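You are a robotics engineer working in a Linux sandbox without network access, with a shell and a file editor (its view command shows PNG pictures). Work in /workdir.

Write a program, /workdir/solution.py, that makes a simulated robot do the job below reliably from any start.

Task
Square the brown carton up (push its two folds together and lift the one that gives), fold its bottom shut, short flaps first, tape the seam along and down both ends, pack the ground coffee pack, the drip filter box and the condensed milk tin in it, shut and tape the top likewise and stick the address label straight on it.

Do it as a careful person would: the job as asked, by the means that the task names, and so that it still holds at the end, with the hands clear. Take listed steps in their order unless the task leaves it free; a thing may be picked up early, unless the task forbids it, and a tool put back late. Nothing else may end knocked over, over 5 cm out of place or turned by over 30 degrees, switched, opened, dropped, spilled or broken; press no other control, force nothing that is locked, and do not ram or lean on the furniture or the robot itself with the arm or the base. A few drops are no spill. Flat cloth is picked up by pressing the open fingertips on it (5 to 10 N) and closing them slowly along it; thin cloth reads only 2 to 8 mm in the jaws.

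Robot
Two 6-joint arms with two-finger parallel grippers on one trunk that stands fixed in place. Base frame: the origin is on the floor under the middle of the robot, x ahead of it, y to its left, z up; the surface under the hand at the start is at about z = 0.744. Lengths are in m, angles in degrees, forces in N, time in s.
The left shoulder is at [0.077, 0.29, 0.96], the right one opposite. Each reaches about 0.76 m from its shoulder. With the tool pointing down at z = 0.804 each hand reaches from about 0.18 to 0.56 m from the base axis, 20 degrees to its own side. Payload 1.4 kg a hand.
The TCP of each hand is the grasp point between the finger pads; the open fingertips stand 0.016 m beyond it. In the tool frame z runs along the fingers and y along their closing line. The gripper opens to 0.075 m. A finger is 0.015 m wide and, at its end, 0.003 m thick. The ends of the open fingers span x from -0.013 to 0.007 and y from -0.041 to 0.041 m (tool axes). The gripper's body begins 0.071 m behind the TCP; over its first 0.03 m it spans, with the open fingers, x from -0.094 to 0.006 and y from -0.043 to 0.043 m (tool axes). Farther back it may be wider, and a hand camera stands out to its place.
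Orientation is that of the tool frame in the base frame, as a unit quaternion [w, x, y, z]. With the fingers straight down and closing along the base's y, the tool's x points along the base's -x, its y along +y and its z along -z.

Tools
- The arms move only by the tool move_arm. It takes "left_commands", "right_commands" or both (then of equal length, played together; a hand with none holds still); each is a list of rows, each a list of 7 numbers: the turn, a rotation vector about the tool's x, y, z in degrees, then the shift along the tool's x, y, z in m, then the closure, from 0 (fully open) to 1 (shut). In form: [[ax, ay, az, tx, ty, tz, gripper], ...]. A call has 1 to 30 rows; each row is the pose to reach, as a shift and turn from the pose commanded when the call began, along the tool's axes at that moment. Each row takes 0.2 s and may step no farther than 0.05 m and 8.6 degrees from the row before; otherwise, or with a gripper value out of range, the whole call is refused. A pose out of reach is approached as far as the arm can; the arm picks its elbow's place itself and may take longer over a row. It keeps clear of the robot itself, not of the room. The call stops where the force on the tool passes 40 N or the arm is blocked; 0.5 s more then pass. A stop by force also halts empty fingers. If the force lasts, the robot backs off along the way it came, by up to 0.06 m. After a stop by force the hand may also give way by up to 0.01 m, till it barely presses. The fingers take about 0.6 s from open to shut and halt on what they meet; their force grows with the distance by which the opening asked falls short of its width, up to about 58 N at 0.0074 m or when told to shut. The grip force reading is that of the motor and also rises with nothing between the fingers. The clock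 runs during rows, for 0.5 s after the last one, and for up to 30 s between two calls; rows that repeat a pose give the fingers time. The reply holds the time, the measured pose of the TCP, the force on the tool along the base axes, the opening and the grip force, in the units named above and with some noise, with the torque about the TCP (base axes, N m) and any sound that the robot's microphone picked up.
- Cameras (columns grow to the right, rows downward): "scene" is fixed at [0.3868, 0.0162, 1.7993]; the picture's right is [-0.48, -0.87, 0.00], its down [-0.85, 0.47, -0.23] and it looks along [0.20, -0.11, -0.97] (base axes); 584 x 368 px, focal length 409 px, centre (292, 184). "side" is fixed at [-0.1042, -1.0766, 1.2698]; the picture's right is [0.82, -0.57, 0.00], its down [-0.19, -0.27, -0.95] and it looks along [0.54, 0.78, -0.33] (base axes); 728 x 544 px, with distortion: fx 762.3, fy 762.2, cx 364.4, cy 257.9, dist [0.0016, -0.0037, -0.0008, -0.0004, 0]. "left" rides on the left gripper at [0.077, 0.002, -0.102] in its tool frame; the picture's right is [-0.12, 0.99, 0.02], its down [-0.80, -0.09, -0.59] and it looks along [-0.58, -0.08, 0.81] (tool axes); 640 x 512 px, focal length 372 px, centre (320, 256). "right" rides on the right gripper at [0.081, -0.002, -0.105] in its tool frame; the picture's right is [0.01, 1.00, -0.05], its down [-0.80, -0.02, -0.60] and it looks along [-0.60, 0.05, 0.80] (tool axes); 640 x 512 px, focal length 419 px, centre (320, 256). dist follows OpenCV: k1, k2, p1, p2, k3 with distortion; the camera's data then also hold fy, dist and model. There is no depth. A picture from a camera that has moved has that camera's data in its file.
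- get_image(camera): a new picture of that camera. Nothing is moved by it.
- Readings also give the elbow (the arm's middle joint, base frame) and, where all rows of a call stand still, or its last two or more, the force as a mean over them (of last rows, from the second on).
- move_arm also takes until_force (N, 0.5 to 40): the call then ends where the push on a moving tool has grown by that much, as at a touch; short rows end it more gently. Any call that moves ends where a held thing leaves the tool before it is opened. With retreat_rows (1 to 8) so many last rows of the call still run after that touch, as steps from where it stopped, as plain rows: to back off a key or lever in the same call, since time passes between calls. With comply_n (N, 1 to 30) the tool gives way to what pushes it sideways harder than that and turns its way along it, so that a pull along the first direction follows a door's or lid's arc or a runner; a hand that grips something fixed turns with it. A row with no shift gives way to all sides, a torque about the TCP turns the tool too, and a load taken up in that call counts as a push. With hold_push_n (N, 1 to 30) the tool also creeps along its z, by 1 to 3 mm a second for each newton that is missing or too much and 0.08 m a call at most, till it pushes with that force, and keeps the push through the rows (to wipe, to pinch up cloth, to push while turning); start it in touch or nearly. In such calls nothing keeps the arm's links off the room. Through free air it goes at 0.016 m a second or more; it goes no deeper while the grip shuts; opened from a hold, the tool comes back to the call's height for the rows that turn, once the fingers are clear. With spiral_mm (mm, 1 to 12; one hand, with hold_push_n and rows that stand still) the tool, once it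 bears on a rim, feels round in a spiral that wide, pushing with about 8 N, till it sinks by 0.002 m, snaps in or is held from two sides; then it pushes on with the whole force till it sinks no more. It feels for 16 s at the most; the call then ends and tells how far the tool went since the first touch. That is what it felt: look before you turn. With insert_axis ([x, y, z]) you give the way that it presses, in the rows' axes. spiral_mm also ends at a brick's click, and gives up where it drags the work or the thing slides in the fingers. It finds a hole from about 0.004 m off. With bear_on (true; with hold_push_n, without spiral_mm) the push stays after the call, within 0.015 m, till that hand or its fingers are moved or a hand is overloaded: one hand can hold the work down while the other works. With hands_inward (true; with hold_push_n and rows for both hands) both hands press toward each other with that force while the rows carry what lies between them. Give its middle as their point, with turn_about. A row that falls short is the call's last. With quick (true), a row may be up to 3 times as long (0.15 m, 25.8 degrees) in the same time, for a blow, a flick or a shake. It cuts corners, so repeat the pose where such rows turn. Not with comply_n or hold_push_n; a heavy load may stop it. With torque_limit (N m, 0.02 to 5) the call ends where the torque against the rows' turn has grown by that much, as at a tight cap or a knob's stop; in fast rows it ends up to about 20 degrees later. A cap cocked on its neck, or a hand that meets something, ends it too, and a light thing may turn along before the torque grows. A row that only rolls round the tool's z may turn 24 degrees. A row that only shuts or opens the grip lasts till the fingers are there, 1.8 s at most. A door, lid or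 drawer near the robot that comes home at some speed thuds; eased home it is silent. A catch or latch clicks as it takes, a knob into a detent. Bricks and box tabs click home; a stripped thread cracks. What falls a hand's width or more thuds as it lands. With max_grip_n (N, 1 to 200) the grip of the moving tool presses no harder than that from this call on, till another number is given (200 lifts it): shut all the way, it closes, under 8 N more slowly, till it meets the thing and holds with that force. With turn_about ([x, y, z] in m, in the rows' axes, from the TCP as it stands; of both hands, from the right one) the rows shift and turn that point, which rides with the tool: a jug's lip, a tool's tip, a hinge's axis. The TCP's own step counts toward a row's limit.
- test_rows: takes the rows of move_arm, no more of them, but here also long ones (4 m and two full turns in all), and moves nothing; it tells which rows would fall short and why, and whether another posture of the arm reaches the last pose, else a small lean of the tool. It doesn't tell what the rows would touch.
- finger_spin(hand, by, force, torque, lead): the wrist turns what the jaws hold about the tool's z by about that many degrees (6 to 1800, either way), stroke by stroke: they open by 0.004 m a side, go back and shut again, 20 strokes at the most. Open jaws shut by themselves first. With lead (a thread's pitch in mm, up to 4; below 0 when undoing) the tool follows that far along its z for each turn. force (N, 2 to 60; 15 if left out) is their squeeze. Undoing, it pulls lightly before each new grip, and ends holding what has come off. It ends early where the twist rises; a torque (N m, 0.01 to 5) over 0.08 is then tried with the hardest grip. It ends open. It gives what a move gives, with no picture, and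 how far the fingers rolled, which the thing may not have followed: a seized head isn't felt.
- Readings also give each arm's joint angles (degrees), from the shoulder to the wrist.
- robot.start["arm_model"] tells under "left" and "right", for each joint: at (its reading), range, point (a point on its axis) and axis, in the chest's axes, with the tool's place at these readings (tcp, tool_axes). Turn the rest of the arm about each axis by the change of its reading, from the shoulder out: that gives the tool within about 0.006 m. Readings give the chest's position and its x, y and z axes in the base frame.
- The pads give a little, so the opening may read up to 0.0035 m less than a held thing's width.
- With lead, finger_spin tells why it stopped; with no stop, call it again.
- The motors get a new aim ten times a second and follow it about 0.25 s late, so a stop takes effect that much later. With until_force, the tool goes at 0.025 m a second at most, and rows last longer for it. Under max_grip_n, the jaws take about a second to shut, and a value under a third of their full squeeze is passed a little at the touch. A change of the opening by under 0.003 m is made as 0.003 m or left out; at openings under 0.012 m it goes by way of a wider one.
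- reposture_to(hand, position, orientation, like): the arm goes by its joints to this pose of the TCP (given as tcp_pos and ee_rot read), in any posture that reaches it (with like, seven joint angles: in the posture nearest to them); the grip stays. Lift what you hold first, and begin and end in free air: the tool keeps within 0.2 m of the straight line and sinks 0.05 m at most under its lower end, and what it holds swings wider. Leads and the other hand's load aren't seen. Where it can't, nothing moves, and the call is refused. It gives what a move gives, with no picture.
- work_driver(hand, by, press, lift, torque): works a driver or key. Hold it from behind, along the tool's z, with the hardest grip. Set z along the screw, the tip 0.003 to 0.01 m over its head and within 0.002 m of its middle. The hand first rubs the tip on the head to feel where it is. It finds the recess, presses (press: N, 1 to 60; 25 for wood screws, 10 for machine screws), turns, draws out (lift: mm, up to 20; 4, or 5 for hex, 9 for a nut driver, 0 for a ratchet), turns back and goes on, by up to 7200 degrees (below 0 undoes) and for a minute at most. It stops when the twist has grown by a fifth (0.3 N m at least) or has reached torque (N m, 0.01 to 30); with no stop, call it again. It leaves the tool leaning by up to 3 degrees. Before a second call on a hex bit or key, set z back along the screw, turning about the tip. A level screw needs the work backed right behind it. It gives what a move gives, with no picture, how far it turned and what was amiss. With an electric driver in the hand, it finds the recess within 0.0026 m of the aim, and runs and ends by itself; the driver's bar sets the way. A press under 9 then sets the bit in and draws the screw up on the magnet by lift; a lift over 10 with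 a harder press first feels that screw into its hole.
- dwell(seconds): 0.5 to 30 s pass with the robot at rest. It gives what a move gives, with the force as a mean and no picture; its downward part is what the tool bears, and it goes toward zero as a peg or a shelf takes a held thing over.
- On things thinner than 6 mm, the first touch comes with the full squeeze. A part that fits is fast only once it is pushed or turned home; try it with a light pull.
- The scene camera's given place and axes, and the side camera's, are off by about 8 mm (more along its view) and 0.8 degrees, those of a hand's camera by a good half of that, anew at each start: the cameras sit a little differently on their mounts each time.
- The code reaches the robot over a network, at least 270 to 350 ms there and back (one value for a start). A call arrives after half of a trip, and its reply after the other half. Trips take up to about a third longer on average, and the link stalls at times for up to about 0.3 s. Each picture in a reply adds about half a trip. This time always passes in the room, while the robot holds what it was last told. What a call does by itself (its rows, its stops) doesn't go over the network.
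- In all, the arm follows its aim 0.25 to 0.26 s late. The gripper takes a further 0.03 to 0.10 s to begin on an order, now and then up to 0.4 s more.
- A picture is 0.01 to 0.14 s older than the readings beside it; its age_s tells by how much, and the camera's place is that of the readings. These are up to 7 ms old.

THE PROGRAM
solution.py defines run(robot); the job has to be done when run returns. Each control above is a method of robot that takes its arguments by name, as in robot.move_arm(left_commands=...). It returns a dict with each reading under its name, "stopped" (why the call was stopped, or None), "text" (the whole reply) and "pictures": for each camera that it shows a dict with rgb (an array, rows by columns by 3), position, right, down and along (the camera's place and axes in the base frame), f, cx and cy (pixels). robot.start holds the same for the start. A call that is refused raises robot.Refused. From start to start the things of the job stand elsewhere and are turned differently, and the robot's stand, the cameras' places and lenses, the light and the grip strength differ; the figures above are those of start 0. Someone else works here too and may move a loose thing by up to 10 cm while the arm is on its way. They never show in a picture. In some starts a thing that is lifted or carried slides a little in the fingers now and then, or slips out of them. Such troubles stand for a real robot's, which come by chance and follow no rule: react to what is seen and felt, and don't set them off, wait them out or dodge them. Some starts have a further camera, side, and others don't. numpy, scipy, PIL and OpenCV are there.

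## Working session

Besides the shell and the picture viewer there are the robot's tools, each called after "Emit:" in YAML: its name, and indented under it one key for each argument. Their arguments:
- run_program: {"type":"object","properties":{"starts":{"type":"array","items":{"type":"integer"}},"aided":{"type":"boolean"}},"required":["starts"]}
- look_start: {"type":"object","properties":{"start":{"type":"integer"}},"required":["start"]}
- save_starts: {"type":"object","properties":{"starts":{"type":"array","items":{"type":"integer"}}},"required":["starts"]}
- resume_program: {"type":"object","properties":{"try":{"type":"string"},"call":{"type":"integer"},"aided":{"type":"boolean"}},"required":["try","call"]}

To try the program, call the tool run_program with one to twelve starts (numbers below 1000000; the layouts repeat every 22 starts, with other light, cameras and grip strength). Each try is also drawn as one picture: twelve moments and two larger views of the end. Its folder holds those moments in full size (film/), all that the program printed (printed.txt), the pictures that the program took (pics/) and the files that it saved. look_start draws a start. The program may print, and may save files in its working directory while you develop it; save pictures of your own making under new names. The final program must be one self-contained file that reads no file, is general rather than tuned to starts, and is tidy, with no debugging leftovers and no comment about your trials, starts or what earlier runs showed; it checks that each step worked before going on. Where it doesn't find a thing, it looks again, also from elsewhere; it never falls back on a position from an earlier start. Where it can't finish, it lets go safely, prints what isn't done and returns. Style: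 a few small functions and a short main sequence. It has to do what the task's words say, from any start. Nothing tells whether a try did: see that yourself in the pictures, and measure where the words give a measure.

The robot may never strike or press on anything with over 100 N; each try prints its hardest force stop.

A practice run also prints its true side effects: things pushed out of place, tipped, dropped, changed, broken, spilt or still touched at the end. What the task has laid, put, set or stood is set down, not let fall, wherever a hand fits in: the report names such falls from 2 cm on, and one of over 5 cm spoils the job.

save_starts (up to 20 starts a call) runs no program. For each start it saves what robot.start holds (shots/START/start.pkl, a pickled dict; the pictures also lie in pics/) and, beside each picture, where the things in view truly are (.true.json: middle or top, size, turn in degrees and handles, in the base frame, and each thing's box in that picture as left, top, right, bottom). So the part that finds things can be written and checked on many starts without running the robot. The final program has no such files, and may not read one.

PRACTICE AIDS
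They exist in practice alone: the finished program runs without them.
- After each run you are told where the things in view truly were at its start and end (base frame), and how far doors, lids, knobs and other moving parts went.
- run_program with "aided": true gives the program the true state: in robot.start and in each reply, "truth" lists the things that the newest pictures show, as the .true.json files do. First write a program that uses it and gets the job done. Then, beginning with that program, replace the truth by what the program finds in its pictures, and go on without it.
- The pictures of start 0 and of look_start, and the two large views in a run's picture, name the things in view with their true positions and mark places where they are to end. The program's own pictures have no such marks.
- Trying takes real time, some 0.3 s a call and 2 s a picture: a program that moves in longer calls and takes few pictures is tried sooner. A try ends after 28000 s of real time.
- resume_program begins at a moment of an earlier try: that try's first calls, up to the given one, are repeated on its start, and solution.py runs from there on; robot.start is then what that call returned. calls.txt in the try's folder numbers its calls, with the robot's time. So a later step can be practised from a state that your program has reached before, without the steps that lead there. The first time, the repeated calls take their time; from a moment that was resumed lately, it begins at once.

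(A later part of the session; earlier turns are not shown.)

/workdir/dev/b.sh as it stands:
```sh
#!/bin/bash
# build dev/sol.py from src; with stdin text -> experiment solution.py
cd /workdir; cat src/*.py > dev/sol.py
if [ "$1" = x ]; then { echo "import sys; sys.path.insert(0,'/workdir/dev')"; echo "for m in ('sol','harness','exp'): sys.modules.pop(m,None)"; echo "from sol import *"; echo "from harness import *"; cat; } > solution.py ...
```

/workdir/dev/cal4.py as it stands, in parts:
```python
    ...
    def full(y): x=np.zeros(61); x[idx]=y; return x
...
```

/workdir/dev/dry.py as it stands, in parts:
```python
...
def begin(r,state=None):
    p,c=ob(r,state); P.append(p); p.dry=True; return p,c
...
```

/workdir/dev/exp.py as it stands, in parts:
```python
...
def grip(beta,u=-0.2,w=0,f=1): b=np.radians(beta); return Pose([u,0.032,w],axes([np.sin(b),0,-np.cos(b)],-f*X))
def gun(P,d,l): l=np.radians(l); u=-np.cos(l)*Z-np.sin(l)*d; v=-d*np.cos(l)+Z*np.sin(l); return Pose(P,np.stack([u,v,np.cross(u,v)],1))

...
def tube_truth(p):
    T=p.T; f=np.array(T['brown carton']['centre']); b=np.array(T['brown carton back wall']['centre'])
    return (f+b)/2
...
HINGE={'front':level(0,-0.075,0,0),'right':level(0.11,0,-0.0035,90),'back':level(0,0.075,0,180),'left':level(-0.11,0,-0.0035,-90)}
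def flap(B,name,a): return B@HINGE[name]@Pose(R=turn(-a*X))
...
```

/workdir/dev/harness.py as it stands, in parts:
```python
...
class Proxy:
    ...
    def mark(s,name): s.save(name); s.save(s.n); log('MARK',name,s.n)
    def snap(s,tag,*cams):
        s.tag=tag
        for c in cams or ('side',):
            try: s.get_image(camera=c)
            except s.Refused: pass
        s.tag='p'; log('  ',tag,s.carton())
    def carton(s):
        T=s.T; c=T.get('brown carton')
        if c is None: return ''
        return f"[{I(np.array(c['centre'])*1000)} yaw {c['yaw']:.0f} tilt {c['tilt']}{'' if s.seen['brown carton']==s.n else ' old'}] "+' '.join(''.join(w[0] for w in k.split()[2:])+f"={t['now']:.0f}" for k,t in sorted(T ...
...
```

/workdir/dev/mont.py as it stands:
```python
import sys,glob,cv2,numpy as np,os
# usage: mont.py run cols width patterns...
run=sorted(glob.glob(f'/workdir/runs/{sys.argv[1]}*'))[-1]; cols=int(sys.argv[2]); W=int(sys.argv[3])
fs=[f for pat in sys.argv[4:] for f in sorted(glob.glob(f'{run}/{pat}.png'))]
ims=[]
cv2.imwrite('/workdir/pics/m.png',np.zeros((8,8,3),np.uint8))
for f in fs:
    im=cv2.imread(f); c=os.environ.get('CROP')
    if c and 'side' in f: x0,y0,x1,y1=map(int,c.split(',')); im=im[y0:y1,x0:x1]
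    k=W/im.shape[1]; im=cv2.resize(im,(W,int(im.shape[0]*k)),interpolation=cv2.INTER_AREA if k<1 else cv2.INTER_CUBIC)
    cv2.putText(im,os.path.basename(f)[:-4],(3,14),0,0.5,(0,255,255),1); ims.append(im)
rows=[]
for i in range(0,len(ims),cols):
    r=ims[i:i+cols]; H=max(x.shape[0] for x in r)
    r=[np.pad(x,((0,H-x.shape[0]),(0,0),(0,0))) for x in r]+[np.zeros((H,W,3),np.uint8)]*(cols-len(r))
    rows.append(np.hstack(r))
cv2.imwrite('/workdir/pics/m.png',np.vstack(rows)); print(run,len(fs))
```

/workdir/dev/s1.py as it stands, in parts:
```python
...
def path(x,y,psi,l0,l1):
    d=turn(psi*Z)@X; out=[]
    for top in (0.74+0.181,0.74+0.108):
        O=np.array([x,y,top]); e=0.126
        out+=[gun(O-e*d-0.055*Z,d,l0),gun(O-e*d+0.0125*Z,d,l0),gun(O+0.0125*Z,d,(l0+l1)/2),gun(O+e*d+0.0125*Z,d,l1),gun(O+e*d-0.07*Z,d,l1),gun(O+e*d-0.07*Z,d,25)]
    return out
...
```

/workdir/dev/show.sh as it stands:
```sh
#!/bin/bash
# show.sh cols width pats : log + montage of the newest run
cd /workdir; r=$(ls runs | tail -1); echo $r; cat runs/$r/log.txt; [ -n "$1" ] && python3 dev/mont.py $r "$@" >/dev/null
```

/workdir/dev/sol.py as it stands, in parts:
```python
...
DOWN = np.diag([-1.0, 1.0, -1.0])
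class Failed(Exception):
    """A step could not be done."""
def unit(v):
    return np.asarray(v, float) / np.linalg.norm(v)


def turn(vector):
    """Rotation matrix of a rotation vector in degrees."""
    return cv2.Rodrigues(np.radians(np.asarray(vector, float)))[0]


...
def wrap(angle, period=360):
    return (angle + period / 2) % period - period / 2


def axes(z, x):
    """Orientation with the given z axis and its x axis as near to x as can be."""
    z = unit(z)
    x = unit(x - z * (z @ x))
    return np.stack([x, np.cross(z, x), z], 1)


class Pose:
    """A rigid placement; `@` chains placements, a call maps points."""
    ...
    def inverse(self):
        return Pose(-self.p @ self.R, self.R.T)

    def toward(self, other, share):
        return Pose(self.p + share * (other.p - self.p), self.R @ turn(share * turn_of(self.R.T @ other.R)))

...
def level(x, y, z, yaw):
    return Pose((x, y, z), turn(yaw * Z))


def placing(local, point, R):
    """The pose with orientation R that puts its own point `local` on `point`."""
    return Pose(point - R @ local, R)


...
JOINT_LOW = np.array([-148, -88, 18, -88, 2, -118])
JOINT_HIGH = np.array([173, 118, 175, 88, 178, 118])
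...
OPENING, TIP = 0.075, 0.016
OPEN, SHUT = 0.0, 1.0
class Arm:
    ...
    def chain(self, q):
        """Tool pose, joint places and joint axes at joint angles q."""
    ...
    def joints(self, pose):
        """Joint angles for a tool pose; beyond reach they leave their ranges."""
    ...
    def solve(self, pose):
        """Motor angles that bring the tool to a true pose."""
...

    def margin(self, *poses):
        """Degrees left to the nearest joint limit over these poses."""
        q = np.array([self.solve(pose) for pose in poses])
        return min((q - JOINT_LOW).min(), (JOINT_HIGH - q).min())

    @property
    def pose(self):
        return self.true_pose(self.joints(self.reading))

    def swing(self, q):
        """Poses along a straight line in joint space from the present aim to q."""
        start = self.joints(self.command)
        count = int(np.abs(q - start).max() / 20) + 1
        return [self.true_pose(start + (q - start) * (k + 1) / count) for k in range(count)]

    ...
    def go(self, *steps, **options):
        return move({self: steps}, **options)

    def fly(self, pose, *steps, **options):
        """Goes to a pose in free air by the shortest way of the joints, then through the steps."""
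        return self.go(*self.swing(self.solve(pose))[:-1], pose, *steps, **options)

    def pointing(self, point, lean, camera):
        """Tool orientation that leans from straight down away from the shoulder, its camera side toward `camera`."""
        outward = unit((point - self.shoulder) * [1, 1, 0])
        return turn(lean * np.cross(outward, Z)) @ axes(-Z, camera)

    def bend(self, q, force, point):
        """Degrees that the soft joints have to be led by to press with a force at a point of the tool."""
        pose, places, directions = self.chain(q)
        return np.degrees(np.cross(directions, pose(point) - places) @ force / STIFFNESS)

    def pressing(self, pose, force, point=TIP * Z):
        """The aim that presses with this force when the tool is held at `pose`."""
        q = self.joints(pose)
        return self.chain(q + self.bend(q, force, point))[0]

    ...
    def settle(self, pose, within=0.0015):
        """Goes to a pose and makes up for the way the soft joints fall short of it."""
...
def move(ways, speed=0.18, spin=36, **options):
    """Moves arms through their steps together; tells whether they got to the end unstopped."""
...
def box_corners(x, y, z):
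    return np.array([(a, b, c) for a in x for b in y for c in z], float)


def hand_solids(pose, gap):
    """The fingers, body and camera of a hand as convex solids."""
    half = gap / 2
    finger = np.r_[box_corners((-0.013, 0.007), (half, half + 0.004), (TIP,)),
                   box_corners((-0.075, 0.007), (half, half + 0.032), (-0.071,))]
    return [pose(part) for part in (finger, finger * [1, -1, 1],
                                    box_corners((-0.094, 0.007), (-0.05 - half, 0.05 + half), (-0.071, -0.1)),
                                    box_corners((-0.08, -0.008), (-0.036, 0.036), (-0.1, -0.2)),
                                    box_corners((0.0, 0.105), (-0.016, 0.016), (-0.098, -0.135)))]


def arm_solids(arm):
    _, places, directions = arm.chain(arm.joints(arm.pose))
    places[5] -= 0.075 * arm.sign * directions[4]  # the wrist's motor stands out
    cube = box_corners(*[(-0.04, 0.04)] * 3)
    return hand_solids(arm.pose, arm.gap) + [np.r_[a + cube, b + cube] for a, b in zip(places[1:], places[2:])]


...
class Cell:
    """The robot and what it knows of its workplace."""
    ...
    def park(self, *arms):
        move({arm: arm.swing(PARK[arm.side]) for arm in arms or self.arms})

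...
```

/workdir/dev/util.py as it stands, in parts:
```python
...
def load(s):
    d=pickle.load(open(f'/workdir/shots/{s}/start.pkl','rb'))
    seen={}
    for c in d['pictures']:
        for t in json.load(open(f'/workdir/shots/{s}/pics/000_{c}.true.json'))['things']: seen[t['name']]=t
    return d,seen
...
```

```bash
cd /workdir && cat >> dev/exp.py <<'E'

def beads(a,b,r,n): return np.c_[np.linspace(a,b,n),np.full(n,r)]
HANDB=np.array([[.088,0,-.117,.022],[.04,0,-.125,.012],[-.044,0,-.085,.05],[-.03,0,-.045,.035],[-.012,0,-.015,.02],[-.003,0,.008,.01]])
def balls(arm,pose):
    _,P,D=arm.chain(arm.joints(pose))
    return np.concatenate([beads(P[1],P[2],.045,8),beads(P[2],P[3],.042,8),beads(P[3],P[4],.042,3),beads(P[4],P[4]-.075*arm.sign*D[4],.042,3),beads(P[4],pose([-.044,0,-.12]),.042,2),np.c_[pose(HANDB[:,:3]),HANDB[:,3]]])
GUNB=np.r_[beads([-.29,.032,0],[-.17,.032,0],.02,5),[[-.105,.059,0,.056],[-.04,.015,0,.03],[0,0,0,.02]]]
def gunballs(G): return np.c_[G(GUNB[:,:3]),GUNB[:,3]]
from scipy.spatial.distance import cdist
def gapb(A,B): return (cdist(A[:,:3],B[:,:3])-A[:,3:]-B[:,3]).min()
def mg(arm,*poses):
    q=np.array([arm.joints(p) for p in poses]); return min((q-JOINT_LOW).min(),(JOINT_HIGH-q).min())
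def ideal():
    import pickle
    c=pickle.loads(pickle.load(open('/workdir/runs/045_start3/st/state_229.pkl','rb'))['cell'])
    for a in c.arms: a.error=np.zeros(17)
    return c
E
cat > dev/s6.py <<'E'
import sys; sys.path.insert(0,'/workdir/dev')
from sol import *; from exp import *
c=ideal(); L,R=c.arms; tip=[-.003,0,TIP]; T=0.74
def tape_path(B,H,l0=15,l1=55):
    ex=B.R[:,0]
    return [gun(B([x,0,z]),-ex,l) for x,z,l in ((.124,-.05,l0),(.124,0.01,l0),(.02,.0125,10),(-.05,.0125,30),(-.112,.0125,l1),(-.124,0,l1),(-.124,-.06,l1))]
for W in ((.42,-.08),(.42,-.15),(.42,-.22),(.47,-.15),(.47,-.22)):
  for yaw in (-40,-55,-70,-85):
    out=[]
    for h in (.181,.107):
        B=level(*W,T+h,yaw); ex,ey=B.R[:,0],B.R[:,1]
        on=lambda name,u,i,z,Rm:placing(tip,(B@HINGE[name])([u,i,z]),Rm)
        fl=mg(L,*[flap(B,'back',a)@Pose([0.093,0,0.058],axes([-1,0,-0.45],-Z))@Pose([0,0,-o]) for a,o in((0,.06),(0,0),(85,0))],*[flap(B,'front',a)@Pose([-0.097,0,0.055],axes([1,0,-0.45],-Z))@Pose([0,0,-o]) for a,o in((0,.06),(0,0),(85,0))],*[on('left',0,i,z,axes(-Z+1.1*ex,-ex)) for i,z in((-.04,.06),(.065,.03))])
        fr=mg(R,*[on('right',0,i,z,axes(-Z-.5*ex+.4*ey,-ey)) for i,z in((-.03,.07),(0,-.012),(.12,0),(.1,.1))])
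        best=(-1,)
        for beta in (10,22,35):
            H=grip(beta,-.2,-.004,-1); G=tape_path(B,H); m=mg(R,*[g@H for g in G])
            if m>best[0]: best=(m,beta,H,G)
        if len(best)==1: out.append(f'L{fl:3.0f} R{fr:3.0f} none'); continue
        m,beta,H,G=best
        obst=np.concatenate([np.r_[balls(R,g@H),gunballs(g)] for g in G[4:]])
        hb=(-1,)
        for x in (-.09,-.05,0,.05):
          for az in range(-180,180,20):
            for lean in (20,35,50,65,78):
              z=turn((yaw+az)*Z)@turn(-lean*Y)@-Z
              for roll in (-60,0,60):
                P=placing(tip,B([x,.055,0]),axes(z,-Z)@turn(roll*Z)); mm=mg(L,P)
                if mm<5: continue
                b=balls(L,P); loc=B.inverse()(b[:-2,:3])
                if (np.linalg.norm(np.maximum(np.abs(loc+[0,0,.1])-[.112,.077,.1],0),axis=1)-b[:-2,3]).min()<0: continue
                hb=max(hb,(round(gapb(b,obst),3),x,az,lean,roll,round(mm)))
        out.append(f'L{fl:3.0f} R{fr:3.0f} gun{m:3.0f} b{beta} hold {",".join(map(str,hb))}')
    print(W,yaw,' | '.join(out))
E
time python3 dev/s6.py
```

```text
(0.42, -0.08) -40 L -0 R-32 gun 37 b10 hold 0.055,-0.05,-60,78,-60,13 | L-17 R-18 gun 32 b22 hold 0.055,-0.05,-60,78,-60,13
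(0.42, -0.08) -55 L -0 R-16 gun 32 b10 hold 0.01,-0.09,-40,78,-60,13 | L-17 R 13 gun 32 b10 hold 0.025,-0.09,-40,65,-60,26
(0.42, -0.08) -70 L -3 R 15 gun 23 b10 hold -0.023,-0.09,-20,50,-60,42 | L-20 R 32 gun 23 b10 hold -0.015,-0.09,-20,65,-60,27
(0.42, -0.08) -85 L  0 R 30 gun 14 b10 hold -0.039,-0.09,60,20,-60,33 | L-15 R 46 gun 14 b10 hold -0.004,-0.05,60,35,0,67
(0.42, -0.15) -40 L  7 R-37 gun 32 b22 hold 0.089,0.05,-60,78,-60,20 | L -7 R-23 gun 26 b35 hold 0.091,0.05,-60,78,-60,20
(0.42, -0.15) -55 L 10 R-22 gun 33 b10 hold 0.031,-0.09,-40,78,-60,20 | L -3 R  5 gun 25 b10 hold 0.033,-0.05,-40,78,-60,22
(0.42, -0.15) -70 L  6 R  7 gun 25 b10 hold -0.023,-0.09,-20,35,0,34 | L -8 R 24 gun 25 b10 hold -0.007,-0.05,-20,50,0,49
(0.42, -0.15) -85 L  6 R 22 gun 17 b10 hold -0.047,-0.09,40,35,60,56 | L -6 R 39 gun 17 b10 hold -0.025,-0.05,60,50,0,70
(0.42, -0.22) -40 L 15 R-44 gun 26 b35 hold 0.096,0.05,-60,78,0,27 | L  3 R-30 gun 25 b35 hold 0.096,0.05,-60,78,0,27
(0.42, -0.22) -55 L 19 R-30 gun 27 b22 hold 0.049,-0.05,-60,78,0,13 | L  8 R -7 gun 27 b22 hold 0.052,-0.05,-60,78,-60,10
(0.42, -0.22) -70 L 16 R -4 gun 28 b10 hold -0.003,-0.09,-40,78,-60,13 | L  4 R 15 gun 27 b10 hold -0.006,-0.09,-40,78,0,14
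(0.42, -0.22) -85 L 12 R 14 gun 20 b10 hold -0.04,-0.09,-20,78,0,17 | L  4 R 30 gun 20 b10 hold -0.033,-0.09,-20,78,-60,16
(0.47, -0.15) -40 L 13 R-53 gun 33 b22 hold 0.078,0,-60,78,-60,17 | L  0 R-39 gun 33 b35 hold 0.078,0,-60,78,0,19
(0.47, -0.15) -55 L 14 R-30 gun 41 b10 hold 0.02,-0.09,-40,78,-60,18 | L  1 R-15 gun 32 b22 hold 0.029,-0.09,-40,78,-60,18
(0.47, -0.15) -70 L 11 R-10 gun 31 b10 hold -0.03,-0.09,-20,78,-60,21 | L -1 R 16 gun 31 b10 hold -0.018,-0.05,-20,50,0,44
(0.47, -0.15) -85 L  3 R 19 gun 22 b10 hold -0.046,0.05,80,65,0,5 | L  2 R 35 gun 22 b10 hold -0.029,-0.09,80,35,0,38
(0.47, -0.22) -40 L 20 R-58 gun 33 b35 hold 0.08,0,-60,78,0,24 | L 10 R-44 gun 23 b35 hold 0.08,0,-60,78,0,24
(0.47, -0.22) -55 L 23 R-37 gun 35 b22 hold 0.033,-0.05,-40,78,-60,26 | L 13 R-23 gun 33 b22 hold 0.033,-0.05,-40,78,-60,26
(0.47, -0.22) -70 L 20 R-21 gun 35 b10 hold -0.018,-0.09,-40,78,0,12 | L  9 R  4 gun 29 b10 hold -0.016,-0.09,-20,78,-60,28
(0.47, -0.22) -85 L  6 R  9 gun 26 b10 hold -0.042,-0.09,-20,78,0,15 | L 10 R 26 gun 26 b10 hold -0.046,-0.09,80,50,0,38
real	0m7.452s
user	0m7.481s
sys	0m0.096s
```

```bash
cd /workdir
cat >> dev/exp.py <<'E'

POINT=np.array([-0.003,0,TIP])
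def tipat(point,R): return placing(POINT,point,R)
def rest(c,box,depth): return box+(c.table-box(box_corners((0,),(-.077,.077),(-depth,FLAP)))[:,2].min())*Z
def true_box(p,c,depth=None):
    T=p.T; t=T['brown carton']; m=tube_truth(p); yaw=wrap(t['yaw']+70,180)-70
    if depth: return level(m[0],m[1],c.table+depth,yaw)
    return level(m[0],m[1],c.table+.077,yaw)@Pose([0,-.0505,0],turn(90*X))
def stand_up(c,box,goal,depth,p=None):
    L=c.left
    def held(b,bend): return b@HINGE['back']@Pose([0.01,0,0.051],turn(bend*X)@axes([-0.78,0,-1],X))
    P=held(box,18)
    path=[held(rest(c,box.toward(goal,s),depth)+min(s,0.2)*0.1*Z,18*(1-s)) for s in np.linspace(0.1,1,10)]
    if p: print([round(L.margin(x)) for x in [P@Pose(-0.05*Z),P]+path])
    L.fly(P@Pose(-0.06*Z)+0.06*Z,OPEN,P@Pose(-0.06*Z)); L.go(P,SHUT,SHUT,speed=0.08,max_grip_n=30)
    L.go(*path,speed=0.1,spin=25); L.go(held(goal,0),speed=0.04)
E
dev/b.sh x <<'E'
from exp import *
def run(robot):
    p,c=begin(robot,('045',229)); L,R=c.arms
    B0=level(0.354,-0.115,c.table,-52)@Pose([0,0.075,0]); B1=level(0.44,-0.15,c.table,-88)
    Rs={L:axes([0.4,-0.7,-0.6],-Z),R:axes([0.15,0.85,-0.5],-Z)}
    def at(a,B,y,z,out=0,F=0): return a.pressing(tipat(B([a.sign*(0.1158+out),y,z]),Rs[a]),-F*a.sign*B.R[:,0])
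    def both(*steps,**o): move({a:[at(a,*s) for s in steps] for a in c.arms},**o)
    G1=level(0.46,-0.48,c.table+0.029,-90)@Pose([0.141,-0.05,0]); G2=level(0.48,-0.5,c.table+0.029,55)@Pose([0.141,-0.05,0]); H=grip(22,-0.2,-0.004)
    R.fly(G1@H+0.1*Z,G1@H+0.03*Z); R.go(G1@H,SHUT,SHUT,G1@H+0.04*Z,speed=0.06); R.go(G2@H+0.04*Z); R.go(G2@H,OPEN,OPEN,G2@H+0.15*Z,speed=0.08)
    L.go(L.aim+0.05*Z)
    move({a:[SHUT,*a.swing(a.solve(at(a,B0,-0.045,0.16,0.04)))] for a in c.arms})
    both((B0,-0.045,0.127,0.02),(B0,-0.045,0.127),(B0,-0.045,0.127,0,8),speed=0.05); p.snap('a'); p.mark('sq')
    both(*[(B0.toward(B1,s),-0.045,0.127+0.01*s,0,8) for s in np.linspace(0,1,6)],speed=0.06); p.snap('a')
    both((B1,-0.02,0.17,0,8),speed=0.04); p.snap('a')
    both((B1,-0.01,0.192,0,8),speed=0.04); p.snap('a')
    both((B1,0.02,0.15,0,8),(B1,0.045,0.122,0,8),speed=0.04); p.snap('a')
    both((B1,0.045,0.122),(B1,0.045,0.122,0.03),(B1,0.0,0.2,0.05),speed=0.08)
    c.park(); p.snap('b','side','scene'); p.mark('lying')
E
python3 dev/dry.py
```

```text
LIMIT call 233 right rows [14 14] of 15 joint [3]
LIMIT call 235 right rows [0 0] of 19 joint [3]
LIMIT call 246 right rows [9 9] of 10 joint [3]
LIMIT call 247 right rows [0 0] of 19 joint [3]
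dry ok 249
```

Emit:
resume_program:
  try: "045_start3"
  call: 229
  aided: true

```text
start 3: the program ran to its end; ended at 519 s after 20 calls; force stops 0; side effects: parcel phin broken; picture: runs/047_start3/film.png
truly, at the start (base frame, m): brown carton middle [0.365, -0.091, 0.751], turned -83.0 degrees; ground coffee pack middle [0.311, 0.262, 0.77], turned -73.0 degrees; brown carton inside top [0.32, -0.096, 0.827], turned -83.0 degrees; drip filter box middle [0.309, 0.133, 0.784], turned -24.0 degrees; condensed milk tin middle [0.382, 0.287, 0.777], turned -39.0 degrees; address label middle [0.615, 0.224, 0.824], turned -56.0 degrees; brown carton left bottom flap middle [0.276, -0.066, 0.757], turned to 0.0 degrees (shut 90.0, open 0.0); brown carton front bottom flap middle [0.276, -0.102, 0.751], turned to 0.0 degrees (shut 90.0, open 0.0); brown carton left wall middle [0.36, -0.056, 0.757], turned to 2.0 degrees (shut 90.0, open 0.0); brown carton left top flap middle [0.445, -0.046, 0.757], turned to 0.0 degrees (shut 90.0, open 0.0); brown carton back bottom flap middle [0.295, -0.251, 0.76], turned to 0.0 degrees (shut 90.0, open 0.0); brown carton front top flap middle [0.453, -0.08, 0.751], turned to 0.0 degrees (shut 90.0, open 0.0); brown carton back wall middle [0.383, -0.24, 0.76], turned to 178.0 degrees (shut 90.0, open 0.0); brown carton right bottom flap middle [0.303, -0.285, 0.753], turned to -0.0 degrees (shut 90.0, open 0.0); brown carton right wall middle [0.387, -0.275, 0.753], turned to 2.0 degrees (shut 90.0, open 0.0); brown carton back top flap middle [0.471, -0.229, 0.76], turned to 0.0 degrees (shut 90.0, open 0.0)
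truly, at the end (base frame, m): brown carton middle [0.464, -0.146, 0.904], turned -86.0 degrees; ground coffee pack middle [0.311, 0.262, 0.77], turned -73.0 degrees; drip filter box middle [0.487, 0.308, 0.784], turned 1.0 degrees; condensed milk tin middle [0.382, 0.287, 0.777], turned -39.0 degrees; address label middle [0.615, 0.224, 0.824], turned -56.0 degrees; brown carton front top flap middle [0.376, -0.152, 0.904], turned to 0.8 degrees (shut 90.0, open 0.0); brown carton right top flap middle [0.387, -0.263, 0.828], turned to 0.0 degrees (shut 90.0, open 0.0); brown carton right wall middle [0.472, -0.258, 0.827], turned to 90.0 degrees (shut 90.0, open 0.0); brown carton right bottom flap middle [0.516, -0.217, 0.828], turned to 89.9 degrees (shut 90.0, open 0.0); brown carton left top flap middle [0.372, -0.04, 0.827], turned to -0.0 degrees (shut 90.0, open 0.0); brown carton back top flap middle [0.376, -0.152, 0.751], turned to 0.6 degrees (shut 90.0, open 0.0); brown carton front bottom flap middle [0.515, -0.143, 0.866], turned to 90.2 degrees (shut 90.0, open 0.0)
truly, parts that move: brown carton left bottom flap turns from 90 (shut) to 0 (open) degrees: 0 at the start, 0 to 89.9 on the way, 89.9 at the end; brown carton front bottom flap turns from 90 (shut) to 0 (open) degrees: 0 at the start, 0 to 90.3 on the way, 90.2 at the end; brown carton left wall turns from 90 (shut) to 0 (open) degrees: 2 at the start, 2 to 90.1 on the way, 90 at the end; brown carton left top flap turns from 90 (shut) to 0 (open) degrees: 0 at the start, 0 to 0 on the way, -0 at the end; brown carton back bottom flap turns from 90 (shut) to 0 (open) degrees: 0 at the start, 0 to 90.3 on the way, 90.2 at the end; brown carton front top flap turns from 90 (shut) to 0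 (open) degrees: 0 at the start, 0 to 0.9 on the way, 0.8 at the end; brown carton back wall turns from 90 (shut) to 0 (open) degrees: 178 at the start, 89.9 to 178 on the way, 90 at the end; brown carton right bottom flap turns from 90 (shut) to 0 (open) degrees: -0 at the start, -0 to 90 on the way, 89.9 at the end
```

```bash
cd /workdir && CROP=130,40,620,450 dev/show.sh 3 400 '*_side'
```

```text
047_start3
#230 r 434,-417,806 d=-8,4,5/2 F=0,0,1 g=75
#231 r 435,-413,808 d=-7,8,-3/4 F=0,0,-7 g=22
#232 r 454,-564,808 d=-7,-5,-2/3 F=-5,5,-4 g=22
#233 r 458,-566,920 d=-7,-4,-1/3 F=-4,4,-1 g=75
#234 l 465,150,1007 d=5,-1,2/2 F=-4,1,-2 g=75
#235 l 271,43,907 d=-3,3,-6/3 F=2,-1,0 g=0 | r 471,-238,918 d=0,-3,7/2 F=5,-2,0 g=0
#236 l 300,9,880 d=-12,13,-24/6 F=-7,11,-1 g=0 | r 446,-198,885 d=19,-10,4/8 F=9,-8,-1 g=0
   a [354,-109,876 yaw -51 tilt 90] bbf=90 fbf=90 lbf=90 lw=90 rbf=90
MARK sq 237
#238 l 384,-23,889 d=5,19,-17/7 F=-4,11,-1 g=0 | r 399,-278,891 d=7,-10,-4/5 F=0,-6,-2 g=0
   a [362,-150,875 yaw -87 tilt 90] bbf=90 fbf=90 lbf=90 lw=90 rbf=90
#240 l 408,-24,922 d=6,17,-16/6 F=-3,9,-2 g=0 | r 422,-279,926 d=5,-12,-2/5 F=-2,-5,-1 g=0
   a [381,-150,920 yaw -87 tilt 109] bbf=90 fbf=90 lbf=90 lw=90 rbf=90
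#242 l 418,-24,941 d=6,17,-18/6 F=-2,7,-4 g=0 | r 430,-279,948 d=3,-13,-2/5 F=-4,-4,-1 g=0
   a [394,-150,954 yaw -87 tilt 141] bbf=90 fbf=90 lbf=90 lw=90 rbf=90
#244 l 466,-20,871 d=0,21,-20/7 F=-4,8,0 g=0 | r 485,-274,881 d=4,-12,1/5 F=-4,-6,0 g=0
   a [462,-145,905 yaw -86 tilt 179] bbf=90 fbf=90 lbf=90 lw=90 rbf=90
#246 l 431,26,955 d=3,-2,3/1 F=3,-3,0 g=0 | r 449,-334,953 d=-2,0,4/3 F=0,0,-2 g=0
#247 l 242,293,1088 d=2,-2,0/1 F=0,-1,-2 g=0 | r 202,-353,1106 d=-12,2,-4/2 F=-1,1,2 g=0
   b [464,-146,904 yaw -86 tilt 180] fbf=90 rw=90
MARK lying 249
```

View /workdir/pics/m.png

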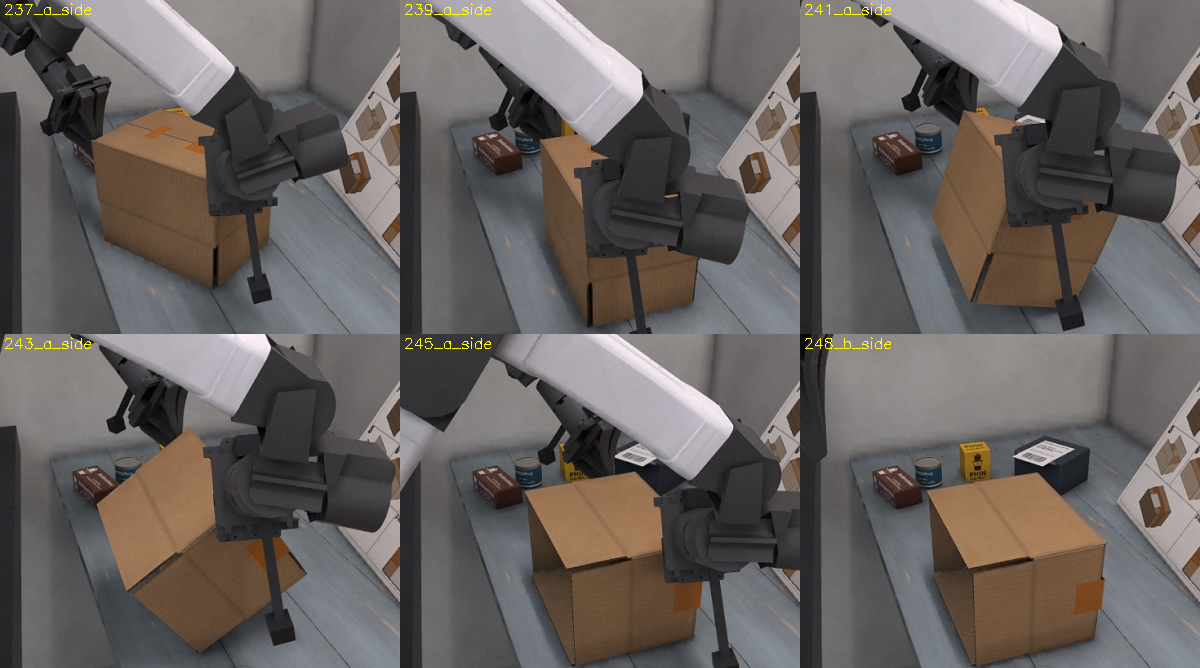

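```bash
cd /workdir
cat > dev/s7.py <<'E'
import sys; sys.path.insert(0,'/workdir/dev')
from sol import *; from exp import *
c=ideal(); L,R=c.arms; T=c.table=0.745
for W in ((.40,-.1),(.40,-.2),(.46,-.12),(.46,-.2),(.40,-.28),(.45,-.28)):
  for yaw in (-60,-72,-84):
    out=[]
    for h in (.179,.105):
        B=level(*W,T+h,yaw); ex,ey=B.R[:,0],B.R[:,1]
        on=lambda name,u,i,z,Rm:tipat((B@HINGE[name])([u,i,z]),Rm)
        su=mg(L,B@HINGE['back']@Pose([0.01,0,0.051],axes([-1.2,0,-1],X)))
        rp=max((round(mg(R,Pose(B([0.02,.075,.055]),axes(-Z-k*ex,s*ex)))),k,s) for k in (.8,1.4) for s in (1,-1))
        lf=mg(L,*[on('left',0,i,z,axes(-Z+1.3*ex+.2*ey,-ex)) for i,z in((-.04,.06),(.065,.058),(.065,-.02))])
        sw=[mg(R,*[tipat(B([x,0,z]),turn(-t*ex)@axes(-Z-1.2*ex,-ex)) for x,z in((.14,.06),(0,.06),(-.065,.06),(-.065,0))]) for t in (0,15)]
        ro=[mg(L,*[flap(B,n,a)@Pose([s*0.095,0,0.055],axes([-s,0,-k],-Z))@Pose([0,0,-o]) for a,o in((0,.04),(0,0),(88,0),(45,.04))]) for n,s,k in(('back',1,.2),('back',1,.45),('front',-1,0),('front',-1,.2),('front',-1,.45))]
        out.append(f'su{su:3.0f} rp{rp} lf{lf:3.0f} sw{sw[0]:4.0f}{sw[1]:4.0f} roll'+''.join(f'{x:4.0f}' for x in ro))
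    print(W,yaw,' | '.join(out))
E
python3 dev/s7.py
```

```text
(0.4, -0.1) -60 su 67 rp(-27, 0.8, -1) lf 45 sw -50 -61 roll  -9  -4  -7  -2   6 | su 71 rp(-2, 0.8, 1) lf 32 sw -38 -49 roll -26 -21 -24 -17  -8
(0.4, -0.1) -72 su 56 rp(-2, 0.8, -1) lf 50 sw -22 -46 roll  -7  -6  -1   6  14 | su 61 rp(15, 0.8, -1) lf 37 sw  -7 -23 roll -24 -23 -15  -7   3
(0.4, -0.1) -84 su 41 rp(19, 1.4, -1) lf 51 sw  -3 -16 roll  -2  -4   7  14   2 | su 53 rp(32, 1.4, -1) lf 49 sw  12  -2 roll -18 -20  -5   3   2
(0.4, -0.2) -60 su 41 rp(-34, 0.8, 1) lf 61 sw -61 -69 roll   6  11   4   8  14 | su 54 rp(-6, 0.8, 1) lf 49 sw -49 -58 roll  -7  -1  -8  -4   3
(0.4, -0.2) -72 su 24 rp(-12, 0.8, -1) lf 63 sw -48 -58 roll   5   8   9  14  21 | su 42 rp(5, 0.8, 1) lf 51 sw -28 -46 roll  -7  -4  -3   3  12
(0.4, -0.2) -84 su-10 rp(3, 0.8, -1) lf 60 sw -21 -34 roll   8   8  15  22  13 | su 20 rp(18, 0.8, -1) lf 60 sw  -6 -19 roll  -4  -4   4  12  13
(0.46, -0.12) -60 su 43 rp(-40, 0.8, 1) lf 56 sw -64 -75 roll   1   4   3   9  16 | su 56 rp(-26, 0.8, 1) lf 45 sw -53 -65 roll -13  -9 -10  -3   5
(0.46, -0.12) -72 su 23 rp(-27, 0.8, -1) lf 63 sw -47 -59 roll   3   4  10  16  15 | su 42 rp(-14, 0.8, 1) lf 51 sw -35 -48 roll -10 -10  -2   5  15
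(0.46, -0.12) -84 su-12 rp(-1, 1.4, -1) lf 50 sw -16 -43 roll   8   7  17  14   1 | su 16 rp(14, 1.4, -1) lf 50 sw  -0 -20 roll  -4  -6   5  14   1
(0.46, -0.2) -60 su -5 rp(-45, 0.8, 1) lf 56 sw -73 -82 roll  11  15  11  16  22 | su 31 rp(-31, 0.8, 1) lf 58 sw -62 -72 roll   0   4   0   5  13
(0.46, -0.2) -72 su-16 rp(-34, 0.8, 1) lf 54 sw -58 -69 roll  12  14  16  22  24 | su -5 rp(-20, 0.8, 1) lf 63 sw -46 -58 roll   1   3   6  13  22
(0.46, -0.2) -84 su-31 rp(-21, 0.8, -1) lf 47 sw -42 -54 roll  15  15  24  23   9 | su-20 rp(3, 0.8, 1) lf 57 sw -20 -42 roll   5   4  11  23   9
(0.4, -0.28) -60 su-11 rp(-40, 0.8, 1) lf 40 sw -71 -78 roll  18  23  15  18  24 | su 16 rp(-13, 0.8, 1) lf 54 sw -60 -67 roll   8  14   5   8  14
(0.4, -0.28) -72 su-21 rp(-24, 0.8, 1) lf 42 sw -60 -68 roll  16  20  18  23  30 | su-11 rp(-4, 0.8, 1) lf 55 sw -48 -57 roll   6  10   8  14  22
(0.4, -0.28) -84 su-35 rp(-10, 0.8, -1) lf 37 sw -48 -57 roll  18  19  24  30  20 | su-24 rp(6, 0.8, 1) lf 52 sw -26 -45 roll   8   9  12  22  20
(0.45, -0.28) -60 su-26 rp(-49, 0.8, 1) lf 25 sw -81 -89 roll  22  27  20  24  30 | su-15 rp(-35, 0.8, 1) lf 42 sw -70 -79 roll  12  18  11  15  22
(0.45, -0.28) -72 su-37 rp(-40, 0.8, 1) lf 24 sw -68 -77 roll  21  24  24  29  31 | su-26 rp(-26, 0.8, 1) lf 42 sw -57 -66 roll  12  15  14  21  31
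(0.45, -0.28) -84 su-52 rp(-30, 0.8, 1) lf 12 sw -54 -64 roll  23  19  30  31  17 | su-41 rp(-6, 0.8, 1) lf 35 sw -42 -53 roll  14  15  17  31  17
```

```bash
cd /workdir && cat > dev/s7.py <<'E'
import sys; sys.path.insert(0,'/workdir/dev')
from sol import *; from exp import *
c=ideal(); L,R=c.arms; T=c.table=0.745
for W in ((.40,-.12),(.40,-.2),(.45,-.12),(.45,-.2),(.40,-.28),(.45,-.28)):
  for yaw in (-52,-62,-72):
    out=[]
    for h in (.179,.105):
        B=level(*W,T+h,yaw); ex,ey=B.R[:,0],B.R[:,1]
        su=mg(L,B@HINGE['back']@Pose([0.03,0,0.051],axes([-1.2,0,-1],X)))
        lp=mg(L,Pose(B([-.07,-.075,.052]),axes(-Z+1.0*ex,-ex)))
        hb=[mg(R,*[placing([-.003,-.04,TIP],B([x,0,z]),turn(t*ex)@axes(-Z-.4*ex,-ey)) for x,z in((.075,.07),(.075,0),(.027,-.027))]) for t in (20,30,40)]
        rf=[mg(R,*[tipat(B([x,0.02,z]),turn(t*ex)@axes(-Z-.35*ex,-ey)) for x,z in((.14,.06),(.045,.06),(.045,-.03))]) for t in (20,30,40)]
        ro=[mg(L,*[flap(B,n,a)@Pose([s*0.095,0,0.055],axes([-s,0,-k],-Z))@Pose([0,0,-o]) for a,o in((0,.04),(0,0),(86,0),(45,.04))]) for n,s,k in(('back',1,.35),('front',-1,.25))]
        out.append(f'su{su:3.0f} lp{lp:3.0f} hb'+''.join(f'{x:4.0f}' for x in hb)+' rf'+''.join(f'{x:4.0f}' for x in rf)+' roll'+''.join(f'{x:4.0f}' for x in ro))
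    print(W,yaw,' | '.join(out))
print((axes(-Z-.4*ex,-ey))[:,1]@ex)
E
python3 dev/s7.py
```

```text
(0.4, -0.12) -52 su 71 lp 65 hb   6  21  35 rf -14  11  27 roll   2  -0 | su 72 lp 66 hb  24  37  46 rf  14  29  43 roll -14 -16
(0.4, -0.12) -62 su 67 lp 66 hb  14  29  43 rf   6  23  38 roll  -1   4 | su 70 lp 62 hb  31  46  41 rf  24  39  50 roll -18 -10
(0.4, -0.12) -72 su 58 lp 65 hb  21  35  46 rf  16  31  46 roll  -2  11 | su 61 lp 61 hb  38  48  37 rf  33  48  44 roll -18  -2
(0.4, -0.2) -52 su 56 lp 56 hb  -0  11  22 rf -22   0  14 roll  14   9 | su 67 lp 69 hb  17  28  39 rf   6  19  31 roll   2  -4
(0.4, -0.2) -62 su 48 lp 61 hb   8  20  32 rf  -3  13  26 roll  10  12 | su 61 lp 75 hb  25  37  40 rf  17  30  42 roll  -2  -0
(0.4, -0.2) -72 su 36 lp 61 hb  15  28  41 rf   8  22  36 roll   9  17 | su 51 lp 77 hb  31  44  35 rf  25  39  44 roll  -4   6
(0.45, -0.12) -52 su 62 lp 64 hb  -6  15  31 rf -24  -9  19 roll   6   6 | su 73 lp 73 hb  16  32  48 rf  -9  18  36 roll  -8  -7
(0.45, -0.12) -62 su 52 lp 64 hb   7  25  41 rf -14  14  33 roll   4  11 | su 65 lp 70 hb  25  42  53 rf  14  32  49 roll -11  -1
(0.45, -0.12) -72 su 39 lp 61 hb  16  33  49 rf   7  27  44 roll   4  18 | su 53 lp 70 hb  33  49  49 rf  26  43  56 roll -10   7
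(0.45, -0.2) -52 su 40 lp 47 hb -12   6  19 rf -29 -18   2 roll  17  14 | su 53 lp 61 hb  10  24  36 rf -15   7  24 roll   6   3
(0.45, -0.2) -62 su 27 lp 53 hb   1  17  31 rf -20   2  21 roll  14  18 | su 44 lp 66 hb  19  34  48 rf   4  23  38 roll   2   8
(0.45, -0.2) -72 su -6 lp 56 hb  10  26  41 rf  -4  17  34 roll  13  24 | su 28 lp 68 hb  28  42  47 rf  18  35  50 roll   2  14
(0.4, -0.28) -52 su 22 lp  8 hb  -9  -0   7 rf -30 -22  -4 roll  26  19 | su 40 lp 35 hb   9  17  24 rf  -8   6  15 roll  17   8
(0.4, -0.28) -62 su -5 lp 29 hb  -1   9  18 rf -23  -1  11 roll  22  21 | su 31 lp 46 hb  16  26  35 rf   6  17  28 roll  12  11
(0.4, -0.28) -72 su-13 lp 36 hb   6  17  28 rf  -4  11  23 roll  20  26 | su  9 lp 52 hb  23  34  39 rf  15  27  39 roll  10  16
(0.45, -0.28) -52 su-11 lp-10 hb -28  -7   4 rf -37 -28 -19 roll  29  24 | su 16 lp 21 hb   2  12  22 rf -23 -14   4 roll  20  14
(0.45, -0.28) -62 su-19 lp  5 hb -10   5  18 rf -29 -18   3 roll  26  27 | su -8 lp 34 hb  11  23  34 rf -14   8  23 roll  16  18
(0.45, -0.28) -72 su-29 lp 18 hb   1  16  30 rf -20   3  20 roll  24  32 | su-18 lp 40 hb  19  33  46 rf   6  23  37 roll  15  24
-0.9284766908852594
```

```bash
cd /workdir && python3 - <<'E'
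import re
s=open('src/b_arm.py').read()
s=s.replace('''    def margin(self, *poses):
        """Degrees left to the nearest joint limit over these poses."""
        q = np.array([self.solve(pose) for pose in poses])
        return min((q - JOINT_LOW).min(), (JOINT_HIGH - q).min())
''','''    def margin(self, *poses):
        """Degrees left to the nearest joint limit over these poses."""
        q = np.array([self.joints(pose - self.error[8:11] / 1000) for pose in poses]) - self.error[:6]
        return min((q - JOINT_LOW).min(), (JOINT_HIGH - q).min())

    def eased(self, pose):
        """The pose, leant away from the shoulder as far as is needed to reach it."""
        hinge = np.cross(unit((pose.p - self.shoulder) * [1, 1, 0]), Z)
        return max((Pose(pose.p, turn(lean * hinge) @ pose.R) for lean in range(0, 50, 3)),
                   key=lambda leant: min(self.margin(leant), 6))
''')
a=s.index('    def pointing'); b=s.index('    def bend')
s=s[:a]+s[b:]
open('src/b_arm.py','w').write(s)
E
cat > src/f_things.py <<'E'
# ---------------------------------------------------------------- things and the room between them

class Thing:
    """A box, or an upright cylinder, about the origin of its pose."""

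    def __init__(self, pose, size, is_round=False):
        self.pose, self.half, self.is_round = pose, np.array(size) / 2, is_round

    def distance(self, points):
        return np.linalg.norm(np.maximum(np.abs(self.pose.inverse()(points)) - self.half, 0), axis=-1).min()


TRUNK = Thing(Pose((0, 0, 0.88)), (0.3, 0.84, 0.06))
HAND_POINTS = np.concatenate([np.linspace(part[:, None], part, 4).reshape(-1, 3)
                              for part in hand_solids(Pose(), OPENING, 0.0)])
HAND_POINTS = HAND_POINTS[np.unique(HAND_POINTS // 0.02, axis=0, return_index=True)[1]]


def clearance(points, things):
    return min(thing.distance(points) for thing in things)


E
python3 - <<'E'
s=open('/workdir/src/c_pictures.py').read()
a=s.index('def hand_solids'); b=s.index('def arm_solids')
s=s[:a]+'''def hand_solids(pose, gap, ribs=0.028):
    """The fingers, body and camera of a hand as convex solids."""
    half = gap / 2
    finger = np.r_[box_corners((-0.013, 0.007), (half, half + 0.004), (TIP,)),
                   box_corners((-0.075, 0.007), (half, half + 0.006 + ribs), (-0.071,))]
    wide = max(half + 0.006 + ribs, 0.05)
    return [pose(part) for part in (finger, finger * [1, -1, 1],
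                                    box_corners((-0.094, 0.007), (-wide, wide), (-0.071, -0.1)),
                                    box_corners((-0.08, -0.008), (-0.036, 0.036), (-0.1, -0.2)),
                                    box_corners((0.0, 0.105), (-0.016, 0.016), (-0.098, -0.135)))]


'''+s[b:]
open('/workdir/src/c_pictures.py','w').write(s)
E
cat > src/j_pack.py <<'E'
# ---------------------------------------------------------------- packing

# name: place on the carton's floor, lean of the hand along and across the carton, grip force
PACKING = {"ground coffee pack": ((-0.008, -0.038), (4, -5), 15),
           "drip filter box": ((-0.066, 0.038), (18, 5), 10),
           "condensed milk tin": ((0.008, 0.038), (-3, 5), 25)}
FLOOR = 0.0075


def top_grips(thing, leans):
    """Ways to hold a thing by its top, in its own frame, for each lean along and across the jaws."""
    step = 30 if thing.is_round else 90 if thing.half[0] < 0.033 else 180
    return [Pose((thing.half[2] - 0.01) * Z, turn(spin * Z) @ turn(across * X) @ turn(along * Y) @ DOWN)
            for spin in range(0, 360, step) for along, across in leans]


def grip_merit(arm, pose, obstacles):
    """Above 0 where the hand can be at this pose; 1 where it has room and reach to spare."""
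    margin = arm.margin(pose) / 12 - 0.3
    return margin if margin < 0 else min(margin, clearance(pose(HAND_POINTS), obstacles) / 0.015 - 0.2, 1)


def pick(arm, pose, force):
    """Grips at this pose; tells whether something is between the fingers."""
    arm.go(arm.eased(pose + 0.04 * Z), pose, speed=0.08)
    arm.settle(pose, 0.003)
    arm.go(SHUT, SHUT, max_grip_n=force)
    return arm.gap > 0.015


def plan_relay(cell, thing, final_grips, obstacles):
    """An arm, its grip and a free place to which it can bring the thing for the right hand to pack it."""
    rim = box_corners(*np.outer(thing.half, (-1, 0, 1)))
    places = []
    for x, y, yaw in np.mgrid[0.3:0.56:0.025, -0.15:0.13:0.025, 0:180:20].reshape(3, -1).T:
        place = level(x, y, thing.pose.p[2], yaw)
        room = min(cell.inside(place(rim)) / 0.01, clearance(place(rim), obstacles) / 0.02 - 0.5)
        if room > 0:
            places.append((min(room, max(grip_merit(cell.right, place @ grip, obstacles) for grip in final_grips)), place))
    places = sorted(places, key=lambda entry: -entry[0])[:80]
    leans = [(along, across) for along in (0, 12, -12, 24, -24, 36, -36) for across in (0, 10, -10)]
    best = (0,)
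    for arm in cell.arms:
        for grip in top_grips(thing, leans):
            upright = grip.R[2, 2] ** 2 * (1 - 3 * abs(grip.R[2, 1]))
            first = grip_merit(arm, thing.pose @ grip, obstacles)
            for merit, place in places:
                if min(first, merit) * upright > best[0]:
                    merit = min(first, merit, grip_merit(arm, place @ grip, obstacles)) * upright
                    best = max(best, (merit, arm, grip, place), key=lambda entry: entry[0])
    if best[0] <= 0:
        raise Failed("no way to bring a thing within reach")
    return best[1:]


def relay(cell, thing, final_grips, obstacles, force):
    arm, grip, place = plan_relay(cell, thing, final_grips, obstacles)
    arm.fly(arm.eased(thing.pose @ grip + 0.11 * Z), OPEN)
    if pick(arm, thing.pose @ grip, force):
        arm.go(arm.eased(arm.aim + 0.04 * Z), arm.eased(arm.aim + 0.1 * Z), speed=0.1)
        arm.fly(arm.eased(place @ grip + 0.1 * Z), speed=0.12)
        arm.go(arm.eased(place @ grip + 0.03 * Z), place @ grip, speed=0.06)
    arm.go(OPEN, OPEN, arm.eased(arm.aim + 0.04 * Z), arm.eased(arm.aim + 0.12 * Z))
    cell.park(arm)


def stow(cell, name, thing, grip):
    """Takes the thing with the right hand and sets it down in the carton."""
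    arm, ((x, y), (along, across), force) = cell.right, PACKING[name]
    tilt = turn(across * X) @ turn(along * Y) @ DOWN

    def over(share, height):
        """Tool pose with the thing's foot at this height over the table."""
        foot = thing.half[2] + grip.p[2] - (cell.carton.p[2] - cell.table)
        return arm.eased(cell.carton @ Pose((x * share, y * share, height + foot), tilt))

    arm.fly(arm.eased(thing.pose @ grip + 0.2 * Z), OPEN, arm.eased(thing.pose @ grip + 0.11 * Z))
    if pick(arm, thing.pose @ grip, force):
        arm.go(*[arm.eased(arm.aim + rise * Z) for rise in (0.04, 0.12, 0.22)], speed=0.1)
        arm.fly(over(0.2, 0.22), over(0.2, 0.15), speed=0.12)
        arm.settle(over(0.9, 0.075), 0.003)
        arm.go(over(1, 0.055), over(1, FLOOR), speed=0.05)
        arm.go(*[max(1 - (arm.gap + 0.009) / OPENING, OPEN)] * 2, over(1, 0.05), speed=0.06)
        arm.go(over(0.2, 0.12), over(0.2, 0.19))
    else:
        arm.go(OPEN, arm.eased(arm.aim + 0.2 * Z))
    cell.park(arm)


def pack(cell, name):
    _, (along, _), force = PACKING[name]
    for _ in range(3):
        thing = find_thing(cell, name)
        obstacles = cell.obstacles(name)
        grips = top_grips(thing, [(along, 0)])
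        grip = max(grips, key=lambda grip: grip_merit(cell.right, thing.pose @ grip, obstacles))
        if grip_merit(cell.right, thing.pose @ grip, obstacles) > 0:
            return stow(cell, name, thing, grip)
        relay(cell, thing, grips, obstacles, force)


E
cat > dev/stub.py <<'E'
"""dev only: perception from truth"""
import sol; from sol import *; from exp import true_box; from harness import log,I
def install(p,c):
    def tt(n): t=p.T[n]; return Thing(level(*t['centre'][:2],c.table+t['size'][2]/2,t['yaw']),t['size'],'tin' in n)
    def find_thing(cell,name):
        p.snap('f','scene','side'); cell.carton=true_box(p,c,0.105); log(name,p.T[name]['centre'],p.T[name]['yaw']); return tt(name)
    def obstacles(s,name):
        t=p.T['address label']
        return [tt(n) for n in PACKING if n!=name]+[TRUNK,Thing(level(*t['centre'][:2],c.table+.04,t['yaw']),(.13,.16,.08)),Thing(c.carton,(.224,.154,.152)),Thing(Pose((0,0,c.table-1)),(9,9,2))]
    sol.find_thing=find_thing; sol.Cell.obstacles=obstacles; sol.Cell.inside=lambda s,P:P[:,0].min()-0.28
E
sed -i "s/('sol','harness','exp')/('sol','harness','exp','stub')/" dev/b.sh
dev/b.sh x <<'E'
from exp import *
import stub
def run(robot):
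    p,c=begin(robot,('047',249)); L,R=c.arms; stub.install(p,c)
    box=level(.464,-.146,c.table+.077,-86)@Pose([0,-.0505,0],turn(90*X)); goal=level(.41,-.27,c.table+.105,-62); depth=.105
    def held(b,bend): return b@HINGE['back']@Pose([0.02,0,0.051],turn(bend*X)@axes([-1.15,0,-1],X))
    P=held(box,18)
    path=[held(rest(c,box.toward(goal,s),depth)+min(s,0.2)*0.1*Z,18*(1-s)) for s in np.linspace(0.1,1,10)]
    log([round(L.margin(x)) for x in [P@Pose(-0.05*Z),P]+path])
    L.fly(P@Pose(-0.07*Z)+0.06*Z,OPEN,P@Pose(-0.07*Z)); L.go(P,SHUT,SHUT,speed=0.08,max_grip_n=40)
    L.go(*path,speed=0.1,spin=25); L.go(held(goal,0),speed=0.04)
    L.go(0.5,0.5,L.aim@Pose(-0.08*Z)); c.park(L); p.mark('up')
    if hasattr(p,'dry'):
        p.T['brown carton'].update(centre=goal([0,.075,0]),yaw=-62); p.T['brown carton back wall']['centre']=goal([0,-.075,0])
    for n in PACKING: pack(c,n); p.mark(n[:4])
    p.snap('e','scene','side'); p.mark('end')
E
time python3 dev/dry.py; grep -v '^#' /tmp/dry/log.txt | head -8
```

```text
[19, 22, 38, 52, 63, 71, 72, 63, 55, 47, 39, 31]
MARK up 255
   f [476,-235,850 yaw -62 tilt 180 old] 
ground coffee pack [0.311, 0.262, 0.77] -73.0Traceback (most recent call last):
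  File "/workdir/dev/dry.py", line 28, in <module>
    g['run'](Fake()); print('dry ok',P[0].n)
    ~~~~~~~~^^^^^^^^
  File "/workdir/solution.py", line 19, in run
    for n in PACKING: pack(c,n); p.mark(n[:4])
                      ~~~~^^^^^
  File "/workdir/dev/sol.py", line 694, in pack
    relay(cell, thing, grips, obstacles, force)
    ~~~~~^^^^^^^^^^^^^^^^^^^^^^^^^^^^^^^^^^^^^^
  File "/workdir/dev/sol.py", line 652, in relay
    arm, grip, place = plan_relay(cell, thing, final_grips, obstacles)
                       ~~~~~~~~~~^^^^^^^^^^^^^^^^^^^^^^^^^^^^^^^^^^^^^
  File "/workdir/dev/sol.py", line 647, in plan_relay
    raise Failed("no way to bring a thing within reach")
sol.Failed: no way to bring a thing within reach

real	0m1.097s
user	0m1.077s
sys	0m0.072s
```

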